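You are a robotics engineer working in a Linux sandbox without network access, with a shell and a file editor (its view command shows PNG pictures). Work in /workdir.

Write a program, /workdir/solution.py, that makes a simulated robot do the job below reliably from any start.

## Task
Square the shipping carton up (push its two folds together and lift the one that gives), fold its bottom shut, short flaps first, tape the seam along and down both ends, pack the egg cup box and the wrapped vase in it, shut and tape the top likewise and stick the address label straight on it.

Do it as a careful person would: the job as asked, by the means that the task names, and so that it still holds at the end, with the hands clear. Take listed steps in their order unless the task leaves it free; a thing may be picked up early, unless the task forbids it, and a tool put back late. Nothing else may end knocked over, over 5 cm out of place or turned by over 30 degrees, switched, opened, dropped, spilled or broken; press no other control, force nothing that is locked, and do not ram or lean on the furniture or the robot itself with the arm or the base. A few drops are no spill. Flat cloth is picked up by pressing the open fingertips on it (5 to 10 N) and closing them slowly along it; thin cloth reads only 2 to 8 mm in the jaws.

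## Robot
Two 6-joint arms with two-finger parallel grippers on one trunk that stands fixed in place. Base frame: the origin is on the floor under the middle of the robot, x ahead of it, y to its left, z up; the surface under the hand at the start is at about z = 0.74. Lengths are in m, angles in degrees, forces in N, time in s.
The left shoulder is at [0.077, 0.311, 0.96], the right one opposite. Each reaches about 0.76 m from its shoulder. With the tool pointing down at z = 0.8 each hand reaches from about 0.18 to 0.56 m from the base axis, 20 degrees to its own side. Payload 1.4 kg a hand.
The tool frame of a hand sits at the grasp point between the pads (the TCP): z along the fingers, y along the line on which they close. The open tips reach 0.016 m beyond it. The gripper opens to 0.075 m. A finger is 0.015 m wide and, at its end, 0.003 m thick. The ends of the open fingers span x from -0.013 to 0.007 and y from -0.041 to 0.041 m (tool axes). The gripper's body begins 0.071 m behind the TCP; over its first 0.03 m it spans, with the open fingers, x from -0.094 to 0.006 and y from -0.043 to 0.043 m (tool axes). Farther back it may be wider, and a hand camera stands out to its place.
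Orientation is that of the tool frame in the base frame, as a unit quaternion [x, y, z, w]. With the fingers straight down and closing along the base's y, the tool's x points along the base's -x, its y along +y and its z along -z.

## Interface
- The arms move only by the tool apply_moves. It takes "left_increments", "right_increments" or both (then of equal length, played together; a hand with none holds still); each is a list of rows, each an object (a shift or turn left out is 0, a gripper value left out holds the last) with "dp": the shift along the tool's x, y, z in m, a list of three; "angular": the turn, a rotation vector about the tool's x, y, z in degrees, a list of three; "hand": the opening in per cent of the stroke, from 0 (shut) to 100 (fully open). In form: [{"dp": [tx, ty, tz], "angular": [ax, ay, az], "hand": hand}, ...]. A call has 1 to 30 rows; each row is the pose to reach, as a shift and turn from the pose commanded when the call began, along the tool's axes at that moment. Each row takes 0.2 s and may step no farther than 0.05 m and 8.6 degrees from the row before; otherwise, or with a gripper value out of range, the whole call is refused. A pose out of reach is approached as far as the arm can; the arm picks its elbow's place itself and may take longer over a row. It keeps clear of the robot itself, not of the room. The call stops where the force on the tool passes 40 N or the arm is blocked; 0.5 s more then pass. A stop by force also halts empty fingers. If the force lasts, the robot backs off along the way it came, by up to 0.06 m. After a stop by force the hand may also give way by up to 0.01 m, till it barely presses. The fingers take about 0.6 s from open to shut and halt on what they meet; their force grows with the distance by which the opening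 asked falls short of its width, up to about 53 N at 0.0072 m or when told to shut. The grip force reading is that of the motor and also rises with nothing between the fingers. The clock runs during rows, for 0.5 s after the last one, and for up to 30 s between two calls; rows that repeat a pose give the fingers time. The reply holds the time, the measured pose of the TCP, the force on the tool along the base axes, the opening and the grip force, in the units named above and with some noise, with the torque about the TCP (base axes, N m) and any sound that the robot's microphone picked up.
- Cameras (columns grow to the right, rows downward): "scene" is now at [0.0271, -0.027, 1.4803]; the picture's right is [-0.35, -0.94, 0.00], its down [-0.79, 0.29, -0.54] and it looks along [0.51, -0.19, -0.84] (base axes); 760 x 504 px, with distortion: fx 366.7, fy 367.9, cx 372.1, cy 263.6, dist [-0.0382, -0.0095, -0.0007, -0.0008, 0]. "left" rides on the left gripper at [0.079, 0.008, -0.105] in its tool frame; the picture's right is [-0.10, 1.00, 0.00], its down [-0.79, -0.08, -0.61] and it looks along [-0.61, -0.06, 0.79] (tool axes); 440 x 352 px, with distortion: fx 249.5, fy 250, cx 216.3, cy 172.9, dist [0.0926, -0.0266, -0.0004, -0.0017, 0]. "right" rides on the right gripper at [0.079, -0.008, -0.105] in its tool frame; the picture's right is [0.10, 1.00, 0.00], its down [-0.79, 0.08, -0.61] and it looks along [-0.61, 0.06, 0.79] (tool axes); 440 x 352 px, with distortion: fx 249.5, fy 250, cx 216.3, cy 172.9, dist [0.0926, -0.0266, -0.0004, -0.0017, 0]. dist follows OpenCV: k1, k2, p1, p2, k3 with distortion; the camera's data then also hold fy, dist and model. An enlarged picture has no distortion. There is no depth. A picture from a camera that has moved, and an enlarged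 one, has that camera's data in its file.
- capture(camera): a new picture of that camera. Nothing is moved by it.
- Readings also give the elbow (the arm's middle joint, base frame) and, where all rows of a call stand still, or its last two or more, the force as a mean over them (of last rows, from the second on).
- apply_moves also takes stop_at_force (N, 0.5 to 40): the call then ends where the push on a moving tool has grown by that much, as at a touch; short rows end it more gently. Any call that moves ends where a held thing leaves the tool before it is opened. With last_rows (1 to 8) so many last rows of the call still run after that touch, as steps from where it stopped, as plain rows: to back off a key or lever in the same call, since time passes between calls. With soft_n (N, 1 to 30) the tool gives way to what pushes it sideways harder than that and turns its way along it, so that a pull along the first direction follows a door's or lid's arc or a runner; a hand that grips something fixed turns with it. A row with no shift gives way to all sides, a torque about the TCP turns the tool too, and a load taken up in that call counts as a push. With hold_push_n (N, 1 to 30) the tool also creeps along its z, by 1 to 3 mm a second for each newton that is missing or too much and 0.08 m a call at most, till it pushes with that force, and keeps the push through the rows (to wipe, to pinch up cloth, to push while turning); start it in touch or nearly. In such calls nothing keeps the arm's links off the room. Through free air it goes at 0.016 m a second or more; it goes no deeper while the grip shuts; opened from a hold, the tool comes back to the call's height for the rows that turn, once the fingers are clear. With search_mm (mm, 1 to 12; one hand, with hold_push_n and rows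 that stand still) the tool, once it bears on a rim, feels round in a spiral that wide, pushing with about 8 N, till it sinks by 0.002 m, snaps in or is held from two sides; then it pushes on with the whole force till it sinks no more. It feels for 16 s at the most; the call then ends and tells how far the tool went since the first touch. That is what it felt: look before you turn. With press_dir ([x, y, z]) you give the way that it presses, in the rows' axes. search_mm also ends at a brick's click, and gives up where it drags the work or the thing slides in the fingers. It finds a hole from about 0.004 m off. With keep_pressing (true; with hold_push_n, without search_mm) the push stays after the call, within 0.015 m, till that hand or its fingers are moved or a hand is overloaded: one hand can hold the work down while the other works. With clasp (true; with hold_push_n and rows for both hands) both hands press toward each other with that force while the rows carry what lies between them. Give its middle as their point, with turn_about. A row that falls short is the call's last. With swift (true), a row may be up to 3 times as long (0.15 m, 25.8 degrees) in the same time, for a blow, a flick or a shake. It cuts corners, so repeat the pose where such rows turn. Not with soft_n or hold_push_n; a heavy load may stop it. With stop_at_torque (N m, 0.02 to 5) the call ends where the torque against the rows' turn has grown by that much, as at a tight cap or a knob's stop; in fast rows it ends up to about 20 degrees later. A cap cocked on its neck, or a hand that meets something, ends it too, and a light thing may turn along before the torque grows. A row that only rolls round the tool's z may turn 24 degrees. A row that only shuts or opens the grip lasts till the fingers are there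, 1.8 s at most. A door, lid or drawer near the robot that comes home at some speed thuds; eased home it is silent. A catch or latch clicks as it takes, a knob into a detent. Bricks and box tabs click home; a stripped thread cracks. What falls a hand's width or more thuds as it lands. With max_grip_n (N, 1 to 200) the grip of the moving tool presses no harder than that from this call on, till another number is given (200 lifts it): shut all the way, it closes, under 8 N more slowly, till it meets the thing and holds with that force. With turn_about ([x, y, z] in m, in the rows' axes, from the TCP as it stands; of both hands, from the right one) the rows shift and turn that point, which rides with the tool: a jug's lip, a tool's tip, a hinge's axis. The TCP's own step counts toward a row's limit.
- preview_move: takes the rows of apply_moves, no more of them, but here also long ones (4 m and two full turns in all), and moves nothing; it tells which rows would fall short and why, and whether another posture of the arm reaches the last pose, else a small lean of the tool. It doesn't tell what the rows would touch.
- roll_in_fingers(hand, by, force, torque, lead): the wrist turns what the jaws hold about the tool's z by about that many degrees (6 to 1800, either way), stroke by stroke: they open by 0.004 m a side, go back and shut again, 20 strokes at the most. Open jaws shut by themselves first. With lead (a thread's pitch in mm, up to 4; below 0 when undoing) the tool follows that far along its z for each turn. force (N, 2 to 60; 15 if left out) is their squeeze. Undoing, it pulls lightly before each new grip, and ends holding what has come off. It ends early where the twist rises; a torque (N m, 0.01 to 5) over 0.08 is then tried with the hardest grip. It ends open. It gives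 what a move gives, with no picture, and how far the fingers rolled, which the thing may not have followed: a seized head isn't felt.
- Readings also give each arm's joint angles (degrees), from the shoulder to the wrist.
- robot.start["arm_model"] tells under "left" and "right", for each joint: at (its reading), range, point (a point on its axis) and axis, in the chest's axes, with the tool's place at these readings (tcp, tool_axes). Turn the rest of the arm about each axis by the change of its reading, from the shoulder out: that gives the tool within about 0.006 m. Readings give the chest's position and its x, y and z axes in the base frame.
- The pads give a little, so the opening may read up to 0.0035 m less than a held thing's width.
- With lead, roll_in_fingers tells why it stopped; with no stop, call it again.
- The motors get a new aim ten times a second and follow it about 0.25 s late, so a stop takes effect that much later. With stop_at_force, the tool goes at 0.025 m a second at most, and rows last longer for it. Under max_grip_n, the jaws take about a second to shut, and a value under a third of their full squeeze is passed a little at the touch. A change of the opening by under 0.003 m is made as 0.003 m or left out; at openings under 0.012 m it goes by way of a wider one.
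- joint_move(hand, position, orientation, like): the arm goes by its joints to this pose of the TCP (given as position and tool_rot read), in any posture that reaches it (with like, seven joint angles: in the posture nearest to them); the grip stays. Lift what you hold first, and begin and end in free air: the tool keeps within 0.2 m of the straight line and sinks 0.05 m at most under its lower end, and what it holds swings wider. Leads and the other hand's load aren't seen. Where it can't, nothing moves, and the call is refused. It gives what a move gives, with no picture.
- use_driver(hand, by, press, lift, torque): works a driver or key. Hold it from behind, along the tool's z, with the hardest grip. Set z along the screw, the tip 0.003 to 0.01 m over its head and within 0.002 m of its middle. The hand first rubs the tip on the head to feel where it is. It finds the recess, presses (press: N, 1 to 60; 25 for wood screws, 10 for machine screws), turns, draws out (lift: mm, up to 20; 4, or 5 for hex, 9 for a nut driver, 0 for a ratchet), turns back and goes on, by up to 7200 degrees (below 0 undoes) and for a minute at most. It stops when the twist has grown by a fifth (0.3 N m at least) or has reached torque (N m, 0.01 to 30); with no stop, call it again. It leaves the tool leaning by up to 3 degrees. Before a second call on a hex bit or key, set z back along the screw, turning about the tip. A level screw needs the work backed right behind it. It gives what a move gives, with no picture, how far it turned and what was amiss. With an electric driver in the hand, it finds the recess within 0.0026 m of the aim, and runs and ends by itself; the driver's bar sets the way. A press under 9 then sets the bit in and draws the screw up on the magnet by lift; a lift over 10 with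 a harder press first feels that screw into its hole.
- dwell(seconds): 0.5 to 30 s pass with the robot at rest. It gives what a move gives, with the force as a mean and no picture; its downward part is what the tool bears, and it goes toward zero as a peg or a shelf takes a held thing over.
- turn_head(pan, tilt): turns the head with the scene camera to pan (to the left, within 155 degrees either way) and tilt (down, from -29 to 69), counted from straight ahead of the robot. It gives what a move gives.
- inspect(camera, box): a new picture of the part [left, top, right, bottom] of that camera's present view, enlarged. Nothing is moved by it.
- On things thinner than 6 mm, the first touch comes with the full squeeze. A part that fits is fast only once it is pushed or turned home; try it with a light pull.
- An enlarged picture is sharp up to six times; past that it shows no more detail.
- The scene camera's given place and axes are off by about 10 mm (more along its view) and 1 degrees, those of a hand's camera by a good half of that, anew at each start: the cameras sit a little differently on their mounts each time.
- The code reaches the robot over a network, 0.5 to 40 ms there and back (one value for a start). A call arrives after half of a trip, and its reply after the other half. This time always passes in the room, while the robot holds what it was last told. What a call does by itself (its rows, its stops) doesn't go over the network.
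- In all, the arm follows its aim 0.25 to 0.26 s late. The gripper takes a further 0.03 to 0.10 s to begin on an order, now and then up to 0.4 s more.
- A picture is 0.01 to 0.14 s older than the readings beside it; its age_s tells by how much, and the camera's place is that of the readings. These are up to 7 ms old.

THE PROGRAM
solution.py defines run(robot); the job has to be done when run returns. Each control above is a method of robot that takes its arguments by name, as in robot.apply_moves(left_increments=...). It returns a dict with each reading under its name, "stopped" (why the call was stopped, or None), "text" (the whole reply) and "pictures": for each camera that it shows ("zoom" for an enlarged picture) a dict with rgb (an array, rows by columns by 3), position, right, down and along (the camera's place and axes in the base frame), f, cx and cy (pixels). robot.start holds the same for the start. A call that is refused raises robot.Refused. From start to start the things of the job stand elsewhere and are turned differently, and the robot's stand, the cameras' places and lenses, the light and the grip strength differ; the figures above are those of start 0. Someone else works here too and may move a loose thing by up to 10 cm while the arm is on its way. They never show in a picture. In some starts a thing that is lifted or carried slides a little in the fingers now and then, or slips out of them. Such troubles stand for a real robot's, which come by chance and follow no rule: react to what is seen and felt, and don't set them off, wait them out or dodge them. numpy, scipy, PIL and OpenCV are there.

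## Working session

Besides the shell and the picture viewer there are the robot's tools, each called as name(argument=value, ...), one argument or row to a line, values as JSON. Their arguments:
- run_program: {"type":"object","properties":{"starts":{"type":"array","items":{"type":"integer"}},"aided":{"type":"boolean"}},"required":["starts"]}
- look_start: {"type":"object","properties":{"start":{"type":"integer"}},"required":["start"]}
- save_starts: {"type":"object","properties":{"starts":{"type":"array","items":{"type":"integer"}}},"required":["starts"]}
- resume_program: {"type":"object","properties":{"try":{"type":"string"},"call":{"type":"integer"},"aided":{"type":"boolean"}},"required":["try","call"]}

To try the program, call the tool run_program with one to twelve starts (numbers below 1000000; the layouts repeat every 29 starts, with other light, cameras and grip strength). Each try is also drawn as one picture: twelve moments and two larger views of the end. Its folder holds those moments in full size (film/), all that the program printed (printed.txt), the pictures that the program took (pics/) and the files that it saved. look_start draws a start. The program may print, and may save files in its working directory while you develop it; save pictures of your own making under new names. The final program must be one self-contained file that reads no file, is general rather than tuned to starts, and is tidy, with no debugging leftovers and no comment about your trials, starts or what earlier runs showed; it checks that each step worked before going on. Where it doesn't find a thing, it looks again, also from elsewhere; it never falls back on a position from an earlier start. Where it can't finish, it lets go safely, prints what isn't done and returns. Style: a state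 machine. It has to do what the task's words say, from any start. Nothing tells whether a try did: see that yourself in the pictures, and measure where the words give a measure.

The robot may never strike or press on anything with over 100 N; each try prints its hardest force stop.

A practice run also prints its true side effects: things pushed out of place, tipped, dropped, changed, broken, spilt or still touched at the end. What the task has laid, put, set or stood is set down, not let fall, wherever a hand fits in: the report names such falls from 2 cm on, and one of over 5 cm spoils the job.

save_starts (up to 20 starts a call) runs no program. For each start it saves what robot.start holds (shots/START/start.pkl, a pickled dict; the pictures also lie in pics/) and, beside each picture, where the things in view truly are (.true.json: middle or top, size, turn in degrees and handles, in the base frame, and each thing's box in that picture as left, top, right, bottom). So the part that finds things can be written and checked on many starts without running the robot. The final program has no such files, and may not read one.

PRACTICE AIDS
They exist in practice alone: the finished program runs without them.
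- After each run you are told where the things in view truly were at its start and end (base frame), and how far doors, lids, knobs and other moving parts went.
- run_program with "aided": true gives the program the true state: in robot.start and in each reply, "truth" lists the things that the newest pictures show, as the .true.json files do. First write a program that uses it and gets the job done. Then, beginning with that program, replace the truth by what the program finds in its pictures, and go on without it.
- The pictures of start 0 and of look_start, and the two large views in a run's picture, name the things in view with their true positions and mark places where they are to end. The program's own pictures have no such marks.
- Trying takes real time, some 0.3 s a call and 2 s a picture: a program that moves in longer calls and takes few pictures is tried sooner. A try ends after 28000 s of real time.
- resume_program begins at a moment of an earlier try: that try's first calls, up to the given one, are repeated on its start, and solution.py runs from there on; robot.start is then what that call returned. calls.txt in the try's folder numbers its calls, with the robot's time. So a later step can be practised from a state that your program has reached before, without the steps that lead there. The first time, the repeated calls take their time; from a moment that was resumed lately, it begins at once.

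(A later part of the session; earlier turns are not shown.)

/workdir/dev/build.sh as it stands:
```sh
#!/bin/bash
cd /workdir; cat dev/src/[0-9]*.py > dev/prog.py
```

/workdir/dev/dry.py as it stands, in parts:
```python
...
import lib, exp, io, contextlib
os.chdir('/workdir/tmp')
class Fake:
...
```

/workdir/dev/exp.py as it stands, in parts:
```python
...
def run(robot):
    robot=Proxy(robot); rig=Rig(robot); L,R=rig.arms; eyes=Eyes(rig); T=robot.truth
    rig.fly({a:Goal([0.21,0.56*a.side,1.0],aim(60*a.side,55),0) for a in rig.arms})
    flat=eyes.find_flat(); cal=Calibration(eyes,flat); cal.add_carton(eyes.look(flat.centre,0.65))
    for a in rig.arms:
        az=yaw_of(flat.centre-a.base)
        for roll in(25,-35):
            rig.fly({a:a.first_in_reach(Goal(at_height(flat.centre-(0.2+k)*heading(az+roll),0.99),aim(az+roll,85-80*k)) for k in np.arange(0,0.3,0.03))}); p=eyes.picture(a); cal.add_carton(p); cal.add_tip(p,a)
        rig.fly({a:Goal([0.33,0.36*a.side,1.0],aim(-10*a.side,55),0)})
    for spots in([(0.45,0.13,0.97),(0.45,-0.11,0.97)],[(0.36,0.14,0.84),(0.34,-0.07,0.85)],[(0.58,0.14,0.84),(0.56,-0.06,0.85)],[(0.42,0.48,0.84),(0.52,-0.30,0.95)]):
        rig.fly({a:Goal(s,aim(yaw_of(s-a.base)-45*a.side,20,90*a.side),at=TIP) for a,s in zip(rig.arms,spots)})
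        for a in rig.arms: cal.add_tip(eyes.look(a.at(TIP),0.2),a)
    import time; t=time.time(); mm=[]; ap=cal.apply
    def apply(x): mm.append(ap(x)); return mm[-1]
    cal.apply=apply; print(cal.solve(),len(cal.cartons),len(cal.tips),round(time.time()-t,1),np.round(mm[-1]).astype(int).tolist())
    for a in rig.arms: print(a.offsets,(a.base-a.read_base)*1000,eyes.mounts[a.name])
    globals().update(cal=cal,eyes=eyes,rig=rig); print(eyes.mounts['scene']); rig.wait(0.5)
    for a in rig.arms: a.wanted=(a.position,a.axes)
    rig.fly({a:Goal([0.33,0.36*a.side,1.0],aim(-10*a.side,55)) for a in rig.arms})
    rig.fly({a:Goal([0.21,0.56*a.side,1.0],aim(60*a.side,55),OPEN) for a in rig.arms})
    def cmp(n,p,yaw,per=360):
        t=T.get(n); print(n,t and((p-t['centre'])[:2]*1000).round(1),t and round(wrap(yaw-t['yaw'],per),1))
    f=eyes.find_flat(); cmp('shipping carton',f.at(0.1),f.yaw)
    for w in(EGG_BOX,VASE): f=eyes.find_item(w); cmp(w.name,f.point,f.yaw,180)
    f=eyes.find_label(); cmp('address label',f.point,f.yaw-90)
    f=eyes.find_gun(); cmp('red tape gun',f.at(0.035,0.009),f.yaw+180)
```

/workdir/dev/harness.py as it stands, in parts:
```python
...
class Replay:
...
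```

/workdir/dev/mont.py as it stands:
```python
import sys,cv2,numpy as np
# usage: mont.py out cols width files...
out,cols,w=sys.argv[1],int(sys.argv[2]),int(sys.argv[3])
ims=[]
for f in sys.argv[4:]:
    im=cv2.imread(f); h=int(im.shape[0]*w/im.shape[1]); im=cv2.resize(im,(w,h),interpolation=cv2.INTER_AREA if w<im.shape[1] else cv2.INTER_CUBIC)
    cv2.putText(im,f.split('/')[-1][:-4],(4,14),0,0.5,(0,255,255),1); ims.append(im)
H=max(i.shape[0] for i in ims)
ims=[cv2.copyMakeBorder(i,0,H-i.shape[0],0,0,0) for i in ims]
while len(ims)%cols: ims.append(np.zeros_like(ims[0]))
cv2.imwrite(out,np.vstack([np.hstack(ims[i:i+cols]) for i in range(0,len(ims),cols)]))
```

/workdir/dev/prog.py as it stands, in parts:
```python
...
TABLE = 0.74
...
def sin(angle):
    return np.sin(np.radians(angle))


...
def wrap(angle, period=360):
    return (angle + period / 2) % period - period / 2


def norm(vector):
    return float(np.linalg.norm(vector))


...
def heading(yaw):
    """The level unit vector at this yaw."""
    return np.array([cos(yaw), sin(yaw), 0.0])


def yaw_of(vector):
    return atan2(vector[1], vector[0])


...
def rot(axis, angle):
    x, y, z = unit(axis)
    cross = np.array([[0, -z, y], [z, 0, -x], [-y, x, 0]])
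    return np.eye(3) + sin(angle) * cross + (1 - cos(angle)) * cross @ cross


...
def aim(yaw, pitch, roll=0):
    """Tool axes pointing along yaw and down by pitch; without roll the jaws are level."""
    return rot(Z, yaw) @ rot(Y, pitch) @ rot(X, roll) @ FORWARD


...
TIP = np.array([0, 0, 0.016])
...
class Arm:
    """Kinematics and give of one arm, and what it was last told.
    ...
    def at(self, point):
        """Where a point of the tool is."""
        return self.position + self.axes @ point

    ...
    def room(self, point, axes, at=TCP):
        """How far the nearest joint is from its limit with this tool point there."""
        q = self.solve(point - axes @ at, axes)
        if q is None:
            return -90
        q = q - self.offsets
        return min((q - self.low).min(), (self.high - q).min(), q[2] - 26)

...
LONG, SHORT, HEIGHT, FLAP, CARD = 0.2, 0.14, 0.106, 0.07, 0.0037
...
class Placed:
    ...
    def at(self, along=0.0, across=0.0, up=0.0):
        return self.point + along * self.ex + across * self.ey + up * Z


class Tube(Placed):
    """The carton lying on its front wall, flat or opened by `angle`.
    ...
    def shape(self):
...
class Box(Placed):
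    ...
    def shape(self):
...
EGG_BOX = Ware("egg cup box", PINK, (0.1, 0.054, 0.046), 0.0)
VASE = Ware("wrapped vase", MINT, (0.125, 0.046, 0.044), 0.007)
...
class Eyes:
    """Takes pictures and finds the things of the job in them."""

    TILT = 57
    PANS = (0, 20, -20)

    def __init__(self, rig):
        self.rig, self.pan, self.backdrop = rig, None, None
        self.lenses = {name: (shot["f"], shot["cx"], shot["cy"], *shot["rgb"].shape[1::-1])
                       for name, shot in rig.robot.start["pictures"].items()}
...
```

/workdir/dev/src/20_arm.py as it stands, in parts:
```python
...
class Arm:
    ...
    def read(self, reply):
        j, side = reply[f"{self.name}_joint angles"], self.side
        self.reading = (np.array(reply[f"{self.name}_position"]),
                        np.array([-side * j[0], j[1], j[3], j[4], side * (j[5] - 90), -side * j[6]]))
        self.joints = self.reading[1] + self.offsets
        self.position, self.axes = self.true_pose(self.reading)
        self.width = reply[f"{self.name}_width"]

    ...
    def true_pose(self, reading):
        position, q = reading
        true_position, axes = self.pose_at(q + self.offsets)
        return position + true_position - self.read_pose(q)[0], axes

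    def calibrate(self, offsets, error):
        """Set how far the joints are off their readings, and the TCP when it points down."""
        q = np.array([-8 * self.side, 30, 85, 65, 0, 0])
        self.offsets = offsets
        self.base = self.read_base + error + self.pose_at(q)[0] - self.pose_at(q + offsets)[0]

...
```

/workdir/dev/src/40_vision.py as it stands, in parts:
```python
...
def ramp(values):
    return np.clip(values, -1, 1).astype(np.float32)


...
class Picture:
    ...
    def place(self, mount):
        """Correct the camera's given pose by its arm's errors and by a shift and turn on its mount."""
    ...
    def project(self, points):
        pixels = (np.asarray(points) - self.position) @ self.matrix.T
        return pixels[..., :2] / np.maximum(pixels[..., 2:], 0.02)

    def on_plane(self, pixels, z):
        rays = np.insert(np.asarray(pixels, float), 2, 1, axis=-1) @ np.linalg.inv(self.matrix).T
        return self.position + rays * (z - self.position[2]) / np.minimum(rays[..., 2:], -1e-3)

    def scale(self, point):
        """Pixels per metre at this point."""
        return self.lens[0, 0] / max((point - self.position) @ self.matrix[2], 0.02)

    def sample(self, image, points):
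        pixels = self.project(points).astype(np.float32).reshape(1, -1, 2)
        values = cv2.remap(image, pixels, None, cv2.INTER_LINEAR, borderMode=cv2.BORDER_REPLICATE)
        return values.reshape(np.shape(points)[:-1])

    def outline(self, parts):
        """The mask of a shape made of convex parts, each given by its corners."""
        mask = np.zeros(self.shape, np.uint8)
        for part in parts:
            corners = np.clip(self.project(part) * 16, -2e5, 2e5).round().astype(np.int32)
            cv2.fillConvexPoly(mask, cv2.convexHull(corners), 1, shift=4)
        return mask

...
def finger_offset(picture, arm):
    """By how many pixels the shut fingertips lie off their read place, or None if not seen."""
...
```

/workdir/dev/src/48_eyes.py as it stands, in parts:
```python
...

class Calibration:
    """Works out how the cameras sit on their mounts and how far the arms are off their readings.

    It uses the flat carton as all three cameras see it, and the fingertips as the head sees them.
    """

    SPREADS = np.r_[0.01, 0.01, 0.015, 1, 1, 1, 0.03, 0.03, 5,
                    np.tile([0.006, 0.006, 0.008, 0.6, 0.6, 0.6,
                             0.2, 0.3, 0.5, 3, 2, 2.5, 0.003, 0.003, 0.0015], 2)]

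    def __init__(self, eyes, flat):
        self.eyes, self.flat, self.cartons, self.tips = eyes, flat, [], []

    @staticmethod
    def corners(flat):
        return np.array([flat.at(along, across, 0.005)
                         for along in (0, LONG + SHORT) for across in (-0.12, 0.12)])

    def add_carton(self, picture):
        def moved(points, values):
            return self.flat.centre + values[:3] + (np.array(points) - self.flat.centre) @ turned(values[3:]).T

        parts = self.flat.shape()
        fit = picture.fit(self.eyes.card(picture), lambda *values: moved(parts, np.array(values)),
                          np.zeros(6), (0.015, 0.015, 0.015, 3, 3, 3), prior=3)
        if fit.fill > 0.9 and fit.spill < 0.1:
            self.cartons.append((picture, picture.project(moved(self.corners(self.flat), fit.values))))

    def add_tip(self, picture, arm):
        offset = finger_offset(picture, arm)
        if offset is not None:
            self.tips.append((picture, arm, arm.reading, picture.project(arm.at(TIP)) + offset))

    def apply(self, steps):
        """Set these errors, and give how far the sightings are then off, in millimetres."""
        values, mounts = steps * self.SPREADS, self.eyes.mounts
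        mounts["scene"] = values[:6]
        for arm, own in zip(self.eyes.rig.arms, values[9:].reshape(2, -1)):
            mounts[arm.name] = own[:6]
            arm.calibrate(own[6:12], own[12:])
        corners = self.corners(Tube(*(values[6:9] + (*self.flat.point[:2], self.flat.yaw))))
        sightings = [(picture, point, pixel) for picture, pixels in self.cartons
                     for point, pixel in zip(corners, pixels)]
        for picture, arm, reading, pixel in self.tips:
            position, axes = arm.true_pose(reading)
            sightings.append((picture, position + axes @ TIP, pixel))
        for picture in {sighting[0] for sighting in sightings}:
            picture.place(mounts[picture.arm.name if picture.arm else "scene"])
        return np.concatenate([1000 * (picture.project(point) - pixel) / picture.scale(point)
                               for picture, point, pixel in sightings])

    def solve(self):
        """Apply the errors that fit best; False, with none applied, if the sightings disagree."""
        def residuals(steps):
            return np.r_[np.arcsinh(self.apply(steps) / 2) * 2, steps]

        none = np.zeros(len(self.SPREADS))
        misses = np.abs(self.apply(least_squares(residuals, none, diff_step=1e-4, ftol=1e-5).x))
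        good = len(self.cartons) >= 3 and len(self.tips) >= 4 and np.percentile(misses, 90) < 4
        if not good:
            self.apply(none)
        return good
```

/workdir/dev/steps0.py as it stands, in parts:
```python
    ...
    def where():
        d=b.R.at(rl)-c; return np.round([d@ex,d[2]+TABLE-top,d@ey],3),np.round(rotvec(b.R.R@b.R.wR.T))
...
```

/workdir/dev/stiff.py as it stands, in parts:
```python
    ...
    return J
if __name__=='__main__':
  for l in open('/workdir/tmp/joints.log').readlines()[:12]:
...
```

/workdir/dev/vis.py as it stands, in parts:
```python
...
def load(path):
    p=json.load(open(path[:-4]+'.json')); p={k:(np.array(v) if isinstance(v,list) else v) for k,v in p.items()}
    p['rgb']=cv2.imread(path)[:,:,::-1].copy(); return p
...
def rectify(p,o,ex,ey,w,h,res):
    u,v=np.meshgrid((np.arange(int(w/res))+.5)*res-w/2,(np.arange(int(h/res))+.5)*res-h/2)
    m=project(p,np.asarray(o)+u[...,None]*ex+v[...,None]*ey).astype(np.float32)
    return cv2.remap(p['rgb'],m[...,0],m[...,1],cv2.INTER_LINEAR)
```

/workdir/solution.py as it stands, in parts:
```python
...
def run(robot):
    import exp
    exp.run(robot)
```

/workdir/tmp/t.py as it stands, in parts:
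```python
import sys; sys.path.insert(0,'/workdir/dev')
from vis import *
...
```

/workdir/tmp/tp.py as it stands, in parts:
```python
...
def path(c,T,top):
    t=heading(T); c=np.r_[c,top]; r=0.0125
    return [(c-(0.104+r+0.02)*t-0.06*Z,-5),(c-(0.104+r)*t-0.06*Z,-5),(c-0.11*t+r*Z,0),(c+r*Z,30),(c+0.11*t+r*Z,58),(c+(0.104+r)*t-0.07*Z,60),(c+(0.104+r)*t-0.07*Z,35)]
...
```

```bash
cd /workdir; ls runs/092_start6; cat > dev/caltest.py <<'EOF'
import sys,os; sys.path.insert(0,'/workdir/dev')
from harness import *
import prog, exp
from prog import *
def go(folder):
    os.chdir('/workdir/tmp'); rp=Replay('/workdir/runs/'+folder); pics=[r['pictures']['zoom']['rgb'] for n,_,r in rp.all if n=='inspect']
    try: exp.run(rp)
    except IndexError as e: print('EXC',repr(e))
    return pics
if __name__=='__main__':
    for f in sys.argv[1:]: print('==',f); go(f)
EOF
python3 dev/caltest.py 092_start6 | cut -c1-150; rm -f tmp/c.png; python3 dev/mont.py tmp/c.png 4 400 $(ls runs/092_start6/pics/*zoom.png | sed -n 4,7p) $(ls runs/092_start26/pics/*zoom.png | sed -n 4,7p)
```

```text
calls.txt
film
film.png
log.state
pics
printed.txt
solution.py
== 092_start6
True 5 10 1.6 [0, 0, -1, -1, 0, 0, 0, 1, 1, 0, 0, 1, 0, -1, -1, 0, -5, 2, -1, 0, 1, 0, 1, -1, -1, 0, 0, 0, 0, 0, 2, -1, 1, 0, 1, 0, -2, 1, 0, 0, 0, 0,
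[-0.014  0.138  0.185  1.08   1.254  1.147] [ 4.824 -3.592  2.508] [ 0.006 -0.01   0.011  0.057 -0.116  0.174]
[-0.001  0.166  0.233 -3.178  0.476 -1.503] [-11.22   -2.894   3.717] [ 0.002 -0.002  0.008 -0.446 -0.314 -0.551]
[ 0.006  0.005 -0.006 -0.209  0.149  0.29 ]
shipping carton [-0.4 -0.1] 1.2
egg cup box [-0.7  0. ] 0.2
wrapped vase [1.4 3.3] 0.4
address label [ 2.4 -3.4] 0.0
red tape gun [2.3 2.3] 0.6
```

View /workdir/tmp/c.png

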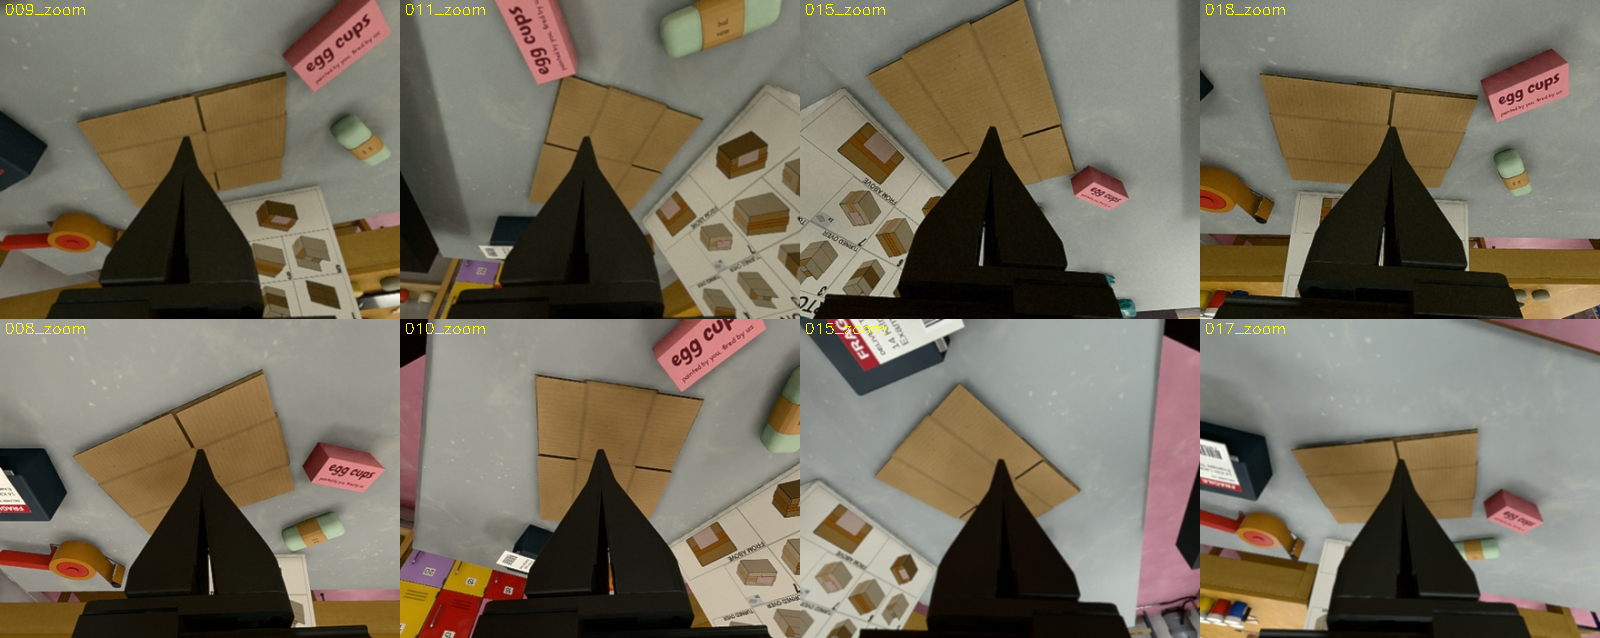

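```bash
cd /workdir; python3 - <<'EOF'
p='/workdir/dev/src/48_eyes.py'; s=open(p).read()
i=s.index('class Calibration:')
s=s[:i]+'''class Calibration:
    """Works out how the cameras sit on their mounts and how far the arms are off their readings.

    It uses the rim of the flat carton as all three cameras see it, and the shut fingertips.
    """

    SPREADS = np.r_[0.01, 0.01, 0.015, 1, 1, 1, 0.03, 0.03, 5,
                    np.tile([0.005, 0.005, 0.007, 0.6, 0.6, 0.6,
                             0.2, 0.3, 0.5, 3, 2, 2.5, 0.003, 0.003, 0.0015], 2)]
    # Points on the rim of the upper face (along, across, up), and the way out from each.
    RIM, OUT = np.array(
        [[(along, side * 0.123, 0.0074 + min(along, SHORT) * sin(2)), side * Y]
         for side in (-1, 1) for along in np.linspace(0.02, 0.32, 10)]
        + [[(0.17 + side * (0.172 if abs(across) < 0.05 else 0.168), across, 0.01 + side * 0.0025), side * X]
           for side in (-1, 1) for across in (-0.11, -0.09, -0.07, -0.03, 0, 0.03, 0.07, 0.09, 0.11)]
    ).transpose(1, 0, 2)

    def __init__(self, eyes, flat):
        self.eyes, self.guess, self.views, self.rims, self.tips = eyes, flat, [], [], []

    def add_carton(self, picture):
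        card = self.eyes.card(picture)
        face = (card > 0) & (picture.outline(self.guess.shape()) > 0)
        if face.any():
            lit = ramp(10 * picture.value / np.median(picture.value[face]) - 7.5)
            self.views.append((picture, np.where(picture.hidden, 0, np.minimum(card, lit))))

    def add_tip(self, picture, arm):
        offset = finger_offset(picture, arm)
        if offset is not None:
            self.tips.append((picture, arm, arm.reading, picture.project(arm.at(TIP)) + offset))

    def trace(self, picture, score, reach):
        """Which points of the rim show within this reach of their place, and at which pixels."""
        axes, steps = rot(Z, self.flat.yaw), np.arange(-reach, reach, 0.0005)
        lines = self.flat.point + (self.RIM[:, None] + steps[:, None] * self.OUT[:, None]) @ axes.T
        found = {}
        for index, profile in enumerate(picture.sample(score, lines)):
            edge = np.argmax(np.cumsum(profile))
            if (12 <= edge < len(steps) - 12 and profile[edge - 12:edge - 5].min() > 0.5
                    and profile[edge + 6:edge + 13].max() < -0.5):
                found[index] = picture.project(lines[index, edge:edge + 2].mean(0))
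        return picture, list(found), np.reshape(list(found.values()), (-1, 2))

    def apply(self, steps):
        """Set these errors, and give how far the sightings are then off, in millimetres."""
        values, mounts = steps * self.SPREADS, self.eyes.mounts
        mounts["scene"] = values[:6]
        for arm, own in zip(self.eyes.rig.arms, values[9:].reshape(2, -1)):
            mounts[arm.name] = own[:6]
            arm.calibrate(own[6:12], own[12:])
        for picture in {sighting[0] for sighting in self.views + self.tips}:
            picture.place(mounts[picture.arm.name if picture.arm else "scene"])
        self.flat = Tube(*(values[6:9] + (*self.guess.point[:2], self.guess.yaw)))
        misses = [[]]
        for picture, indices, pixels in self.rims:
            seen = picture.on_plane(pixels, TABLE + self.RIM[indices, 2:]) - self.flat.point
            misses.append(((seen @ rot(Z, self.flat.yaw) - self.RIM[indices]) * self.OUT[indices]).sum(1))
        for picture, arm, reading, pixel in self.tips:
            position, axes = arm.true_pose(reading)
            tip = position + axes @ TIP
            misses.append((picture.project(tip) - pixel) / picture.scale(tip))
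        return 1000 * np.concatenate(misses)

    def solve(self):
        """Apply the errors that fit best; False, with none applied, if the sightings disagree."""
        def residuals(steps):
            misses = self.apply(steps)
            return np.r_[misses / (1 + (misses / 2) ** 2) ** 0.3, steps]

        steps = none = np.zeros(len(self.SPREADS))
        self.apply(steps)
        for reach in (0.06, 0.02, 0.012):
            self.rims = [self.trace(picture, score, reach) for picture, score in self.views]
            steps = least_squares(residuals, steps, diff_step=1e-4, ftol=1e-4).x
            misses = np.abs(self.apply(steps))
        good = (sum(len(indices) > 12 for _, indices, _ in self.rims) >= 3 and len(self.tips) >= 4
                and np.percentile(misses, 80) < 3)
        if not good:
            self.apply(none)
        return good


'''
open(p,'w').write(s)
p='/workdir/dev/src/40_vision.py'; s=open(p).read()
s=s.replace("borderMode=cv2.BORDER_REPLICATE)",")").replace("cv2.INTER_LINEAR, )","cv2.INTER_LINEAR)")
open(p,'w').write(s)
p='/workdir/dev/exp.py'; s=open(p).read()
s=s.replace("print(cal.solve(),len(cal.cartons),len(cal.tips),round(time.time()-t,1),np.round(mm[-1]).astype(int).tolist())","print(cal.solve(),[len(r[1]) for r in cal.rims],len(cal.tips),round(time.time()-t,1),np.percentile(np.abs(mm[-1]),[50,80,95]),np.round(mm[-1][-2*len(cal.tips):]).astype(int).tolist())")
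open(p,'w').write(s)
EOF
dev/build.sh; python3 dev/caltest.py 092_start6 092_start26| cut -c1-190
```

```text
== 092_start6
True [38, 32, 30, 28, 26] 10 3.2 [0.752 1.467 2.98 ] [0, 0, 1, -1, 1, 0, 0, 0, 1, 0, -4, 2, 2, 0, 0, 0, 0, 0, 0, -2]
[-0.108  0.207  0.057  1.423  1.045  1.443] [ 5.869 -3.123  2.868] [ 0.006 -0.01   0.012 -0.226  0.005 -0.005]
[ 0.113  0.222  0.133 -3.035  0.41  -1.334] [-11.431  -3.252   3.608] [ 0.002 -0.002  0.008 -0.4   -0.32  -0.128]
[ 0.005  0.001 -0.005 -0.498  0.203  0.43 ]
shipping carton [-0.9 -0.3] 1.0
egg cup box [ 0.1 -0.1] -0.2
wrapped vase [0.9 2. ] 0.3
address label [ 1.8 -2.7] 0.1
red tape gun [-0.2  3.3] 0.3
== 092_start26
True [38, 30, 28, 29, 25] 12 3.7 [0.824 1.714 3.081] [0, -1, 0, 0, 0, -1, 2, 0, 3, 3, -2, -1, 0, 0, 0, 0, 5, -2, 0, 0, 0, 0, -1, -1]
[ 0.07   0.522  0.233  0.579 -1.917 -1.67 ] [2.194 7.926 5.123] [-0.002 -0.007  0.011 -1.108 -0.171  0.028]
[-0.123  0.992  1.194  2.535  0.511  1.674] [19.576 -1.084  5.909] [-0.005 -0.008 -0.005  0.452 -0.012  0.215]
[ 0.006 -0.009  0.017 -0.94   0.876  0.857]
shipping carton [-3.3  0.7] 0.4
egg cup box [-1.8  2.5] -0.1
wrapped vase [-3.3  1.9] -0.9
address label [-2.9 -1.9] 0.3
red tape gun [-6.1  1. ] 0.3
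```

```bash
cd /workdir; cat > dev/layouts.py <<'EOF'
import sys,json,glob; sys.path.insert(0,'/workdir/dev')
from prog import *
def truth(k):
    T={}
    for f in glob.glob(f'/workdir/shots/{k}/**/*.true.json',recursive=True):
        d=json.load(open(f)); d=d if isinstance(d,list) else d.get('things',d)
        for t in d: T[t['name']]=t
    return T
if __name__=='__main__':
  L=Arm('left')
  for k in range(29):
    T=truth(k); out=[]
    for w in(EGG_BOX,VASE):
        t=T.get(w.name)
        if not t: out.append('   none'); continue
        c=np.array(t['centre']); best=None
        for tilt in sorted(range(-44,45,4),key=abs):
            for lam in range(0,46,5):
                for yaw in(t['yaw'],t['yaw']+180):
                    M=rot(heading(yaw),tilt)@aim(yaw,90-lam)
                    for off in(0,0.02,-0.02):
                        p=c+off*heading(yaw)+0.008*Z
                        if min(L.room(p,M),L.room(p+0.03*Z-0.03*M[:,2],M))>=4 and not best: best=(tilt,lam,off)
            if best: break
        out.append(f"{c[0]:.2f},{c[1]:.2f} r{norm((c-L.base)[:2]):.2f} rel{wrap(t['yaw']-yaw_of(c-L.base),180):4.0f} {best}")
    f=T.get('label feeder'); i=T.get('shipping carton inside')
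    print(k,' | '.join(out),'| feeder',f and (np.round(f['centre'][:2],2).tolist(),round(f['yaw'])),'flat',i and (np.round(i['top'][:2],2).tolist(),round(i['yaw'])))
EOF
python3 dev/layouts.py
```

```text
0 0.43,0.18 r0.39 rel -39 (0, 0, 0) | 0.60,0.14 r0.57 rel  24 (0, 20, -0.02) | feeder ([0.34, -0.34], -76) flat ([0.37, 0.0], -100)
1 0.33,0.20 r0.29 rel  55 (0, 0, 0) | 0.55,0.22 r0.50 rel  21 (0, 5, -0.02) | feeder ([0.46, -0.31], -94) flat ([0.46, 0.06], -89)
2 0.46,0.31 r0.40 rel -49 (0, 0, 0) | 0.64,0.29 r0.58 rel -43 (0, 25, -0.02) | feeder ([0.48, -0.27], -66) flat ([0.47, 0.07], -92)
3 0.61,0.07 r0.60 rel -25 (0, 25, -0.02) | 0.53,0.31 r0.47 rel -10 (0, 0, 0) | feeder ([0.48, -0.25], -94) flat ([0.33, 0.09], -62)
4 0.27,0.15 r0.26 rel  74 (0, 0, 0) | 0.48,0.30 r0.42 rel -72 (0, 0, 0) | feeder ([0.37, -0.27], -122) flat ([0.44, 0.07], -115)
5 0.39,0.23 r0.33 rel   6 (0, 0, 0) | 0.55,0.29 r0.49 rel -87 (0, 0, 0) | feeder ([0.42, -0.29], -69) flat ([0.37, 0.07], -106)
6 0.39,0.19 r0.34 rel -40 (0, 0, 0) | 0.58,0.26 r0.52 rel  40 (0, 10, -0.02) | feeder ([0.37, -0.35], -78) flat ([0.48, 0.03], -95)
7 0.36,0.28 r0.30 rel   6 (0, 0, 0) | 0.54,0.33 r0.48 rel -65 (0, 0, 0) | feeder ([0.41, -0.28], -101) flat ([0.46, 0.1], -82)
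8 0.55,0.25 r0.50 rel   5 (0, 5, 0) | 0.70,0.06 r0.68 rel -89 (-40, 0, 0) | feeder ([0.54, -0.33], -97) flat ([0.46, 0.05], -82)
9 0.36,0.19 r0.32 rel  35 (0, 0, 0) | 0.53,0.26 r0.48 rel  47 (0, 0, 0) | feeder ([0.49, -0.34], -78) flat ([0.4, -0.01], -73)
10 0.45,0.23 r0.40 rel  79 (0, 0, 0) | 0.60,0.26 r0.54 rel  71 (0, 20, -0.02) | feeder ([0.44, -0.28], -106) flat ([0.4, 0.05], -88)
11 0.36,0.27 r0.30 rel -79 (0, 0, 0) | 0.60,0.22 r0.55 rel -39 (0, 15, -0.02) | feeder ([0.39, -0.28], -110) flat ([0.29, 0.01], -13)
12 0.53,0.28 r0.47 rel  70 (0, 0, 0) | 0.64,0.23 r0.59 rel -77 (-12, 0, 0.02) | feeder ([0.42, -0.27], -117) flat ([0.45, 0.06], -104)
13 0.41,0.30 r0.35 rel -79 (0, 0, 0) | 0.53,0.33 r0.47 rel  37 (0, 0, 0) | feeder ([0.46, -0.29], -88) flat ([0.41, 0.03], -70)
14 0.43,0.34 r0.37 rel  25 (0, 0, 0) | 0.58,0.31 r0.52 rel -16 (0, 10, 0) | feeder ([0.46, -0.27], -58) flat ([0.41, 0.14], -129)
15 0.48,0.16 r0.44 rel  23 (0, 0, 0) | 0.60,0.18 r0.55 rel -88 (-8, 0, 0) | feeder ([0.39, -0.32], -98) flat ([0.37, 0.01], -103)
16 0.30,0.18 r0.27 rel  77 (0, 0, 0) | 0.48,0.29 r0.42 rel  63 (0, 0, 0) | feeder ([0.47, -0.34], -81) flat ([0.45, 0.02], -78)
17 0.38,0.22 r0.33 rel -62 (0, 0, 0) | 0.59,0.21 r0.54 rel  34 (0, 15, 0) | feeder ([0.47, -0.33], -109) flat ([0.41, 0.02], -74)
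18 0.46,0.15 r0.43 rel  24 (0, 0, 0) | 0.61,0.17 r0.57 rel -84 (-12, 0, 0) | feeder ([0.41, -0.33], -94) flat ([0.42, 0.02], 176)
19 0.41,0.18 r0.37 rel -47 (0, 0, 0) | 0.62,0.22 r0.56 rel  66 (0, 35, 0) | feeder ([0.4, -0.37], -108) flat ([0.43, -0.01], -148)
20 0.54,0.18 r0.50 rel  35 (0, 0, -0.02) | 0.68,0.14 r0.63 rel  80 (-24, 15, -0.02) | feeder ([0.38, -0.33], -106) flat ([0.43, -0.03], -101)
21 0.45,0.31 r0.39 rel  72 (0, 0, 0) | 0.61,0.33 r0.55 rel  80 (-8, 0, -0.02) | feeder ([0.38, -0.26], -73) flat ([0.38, 0.1], -127)
22 0.51,0.19 r0.47 rel  -6 (0, 0, 0) | 0.64,0.32 r0.58 rel -47 (0, 25, -0.02) | feeder ([0.51, -0.29], -92) flat ([0.46, -0.1], 23)
23 0.70,0.18 r0.65 rel -79 (28, 25, -0.02) | 0.36,0.33 r0.30 rel -15 (0, 0, 0) | feeder ([0.52, -0.21], -84) flat ([0.4, 0.17], -94)
24 0.47,0.29 r0.41 rel  48 (0, 0, 0) | 0.63,0.26 r0.57 rel -86 (-12, 0, 0) | feeder ([0.37, -0.28], -115) flat ([0.41, 0.1], -97)
25 0.48,0.25 r0.43 rel -12 (0, 0, 0) | 0.59,0.33 r0.53 rel -80 (-4, 0, 0) | feeder ([0.43, -0.33], -103) flat ([0.44, 0.05], -106)
26 0.51,0.34 r0.45 rel  70 (0, 0, 0) | 0.69,0.34 r0.63 rel -59 (8, 45, -0.02) | feeder ([0.52, -0.23], -92) flat ([0.46, 0.13], -67)
27 0.45,0.29 r0.39 rel -34 (0, 0, 0) | 0.60,0.31 r0.54 rel -65 (0, 0, 0.02) | feeder ([0.41, -0.26], -86) flat ([0.39, 0.1], -99)
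28 0.57,0.19 r0.52 rel  77 (0, 0, 0) | 0.51,0.33 r0.45 rel -68 (0, 0, 0) | feeder ([0.37, -0.25], -71) flat ([0.29, 0.05], -70)
```

```bash
cd /workdir; cut -c1-220 runs/069_start0/printed.txt | head -30; cut -c1-200 runs/074_start0/printed.txt | head -40; cat dev/ms.sh dev/mont.py
```

```text
[351] l [0.531 0.478 0.769] d [ 2 -1 -1] [0 0 0] F [1.9 0.2 3.8] w 0.0463
[360] l [0.442 0.132 0.863] d [-1  1 -1] [0 0 0] F [-0.6 -0.1 -0.5] w 0.0462
[363] l [0.448 0.127 0.795] d [ 4 -1 11] [ 0 -1  1] F [-1.9  0.8  3.8] w 0.0462
{'centre': [0.432, 0.122, 0.79], 'yaw': 18.0, 'tilt': 11, 'foot_top_z': [0.763, 0.816], 'size': [0.125, 0.046, 0.044]}
{'centre': [0.427, 0.123, 0.769], 'yaw': 18.0, 'tilt': 0, 'foot_top_z': [0.747, 0.791], 'size': [0.125, 0.046, 0.044]} [0.4055 0.151  0.74  ] 12.467822336213176 back T=1 front T=0 left T=-1 left wall=87 right T=-1
[375] l [0.336 0.492 0.769] d [ 2  1 -2] [ 0 -1  0] F [-1.2 -0.3 -0.6] w 0.0547
[386] l [0.424 0.182 0.864] d [-2  1 -1] [0 0 0] F [-0.3  0.2 -0.6] w 0.0546
[390] l [0.428 0.187 0.794] d [3 2 9] [ 1 -1  0] F [-2.4 -1.1  4.9] w 0.0546
{'centre': [0.412, 0.183, 0.787], 'yaw': 14.0, 'tilt': 8, 'foot_top_z': [0.759, 0.814], 'size': [0.1, 0.054, 0.046]}
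{'centre': [0.413, 0.188, 0.77], 'yaw': 12.0, 'tilt': 0, 'foot_top_z': [0.747, 0.793], 'size': [0.1, 0.054, 0.046]} [0.4055 0.16   0.74  ] 10.705684910472304 back T=0 front T=0 left T=-1 left wall=87 right T=-1
CHECKPOINT packed call 396
grasp 42 10
[487] r [ 0.686 -0.431  0.78 ] d [0 0 0] [0 0 0] F [-3.2  1.8  2.3] w 0.0746
[488] r [ 0.676 -0.43   0.764] d [ 0  6 -5] [1 0 1] F [ 3.  -1.4  1.5] w 0.0419
[489] r [ 0.677 -0.43   0.765] d [ 1  7 -5] [1 0 1] F [ 3.5 -0.1  0.9] w 0.0393
[490] r [ 0.63  -0.423  0.763] d [ 3  2 -7] [0 0 1] F [ 3.3 -1.   0.2] w 0.0393
{'centre': [0.593, -0.385, 0.769], 'yaw': 110.0, 'tilt': 0, 'foot_top_z': [0.74, 0.798], 'handles': [[0.641, -0.466, 0.769]], 'size': [0.307, 0.125, 0.058]}
grasp 42 0
[505] r [ 0.645 -0.431  0.781] d [ 0 -1  2] [0 0 0] F [-3.8  1.8  0.1] w 0.075
[506] r [ 0.634 -0.431  0.766] d [ 1  4 -3] [0 1 1] F [2.2 0.  0.9] w 0.042
[507] r [ 0.635 -0.431  0.766] d [ 1  4 -2] [0 0 1] F [ 3.7 -0.8  2.7] w 0.0388
(array([ 0.1983,  0.0383, -0.0349]), array([-0.9909,  0.    ,  0.1346]))
[509] r [ 0.606 -0.439  0.826] d [ -4   3 -13] [1 1 1] F [ 2.3 -0.8 -5.2] w 0.0218
(array([0.1979, 0.0278, 0.008 ]), array([-0.9997,  0.    , -0.0254]))
[511] r [ 0.566 -0.462  0.909] d [-2 -4 -9] [0 1 0] F [ 2.6 -1.4 -4.6] w 0.0218
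[ 0.1835  0.0373 -0.0008] [-1.     0.    -0.003]
CHECKPOINT gun call 519
  ~ heard: snap, rip
half [ 0.016  0.012 -0.001] [-0.  0. -0.] true [0.013 0.015 0.007] [ 0.8  1.4 -6.4] [0.416  0.0375] -32
held [-0.085  0.001 -0.008] [-2.  1. -1.] true [-0.081  0.008 -0.01 ] [ 0.9  2.6 -4.3] [0.416  0.0375] -32
  ~ heard: rip, snap, rip
down [-0.119 -0.068  0.001] [-0. -1. -0.] true [-0.117 -0.061 -0.001] [ 5.9 -1.3 -1.2] [0.416  0.0375] -32
  ~ heard: snap
cut at 39
[571] r [ 0.598 -0.448  0.833] d [2 0 2] [ 0  0 -1] F [-1.5 -0.8 -3.2] w 0.0218
[573] r [ 0.596 -0.447  0.822] d [ 0  0 -9] [ 0  1 -1] F [ 0.5 -1.3  0.7] w 0.022
[574] r [ 0.618 -0.441  0.801] d [-1 -2  3] [ 1 -1 -1] F [-3.6 -1.8  2.9] w 0.0237
[575] r [ 0.639 -0.434  0.782] d [ 5  1 14] [ 2 -1 -1] F [-5.   0.1  5.7] w 0.0265
{'centre': [0.604, -0.38, 0.769], 'yaw': 115.0, 'tilt': 0, 'foot_top_z': [0.74, 0.798], 'handles': [[0.659, -0.458, 0.769]], 'size': [0.307, 0.125, 0.058]}
CHECKPOINT taped2 call 582
#!/bin/bash
# ms.sh [cols width [glob]] : montage of the newest run's snaps
cd /workdir; D=$(ls -dt runs/*/ | head -1); rm -f tmp/c.png
python3 dev/mont.py tmp/c.png ${1:-3} ${2:-500} $(ls $D${3:-s[0-9]*.png}) && echo $D
import sys,cv2,numpy as np
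# usage: mont.py out cols width files...
out,cols,w=sys.argv[1],int(sys.argv[2]),int(sys.argv[3])
ims=[]
for f in sys.argv[4:]:
    im=cv2.imread(f); h=int(im.shape[0]*w/im.shape[1]); im=cv2.resize(im,(w,h),interpolation=cv2.INTER_AREA if w<im.shape[1] else cv2.INTER_CUBIC)
    cv2.putText(im,f.split('/')[-1][:-4],(4,14),0,0.5,(0,255,255),1); ims.append(im)
H=max(i.shape[0] for i in ims)
ims=[cv2.copyMakeBorder(i,0,H-i.shape[0],0,0,0) for i in ims]
while len(ims)%cols: ims.append(np.zeros_like(ims[0]))
cv2.imwrite(out,np.vstack([np.hstack(ims[i:i+cols]) for i in range(0,len(ims),cols)]))
```

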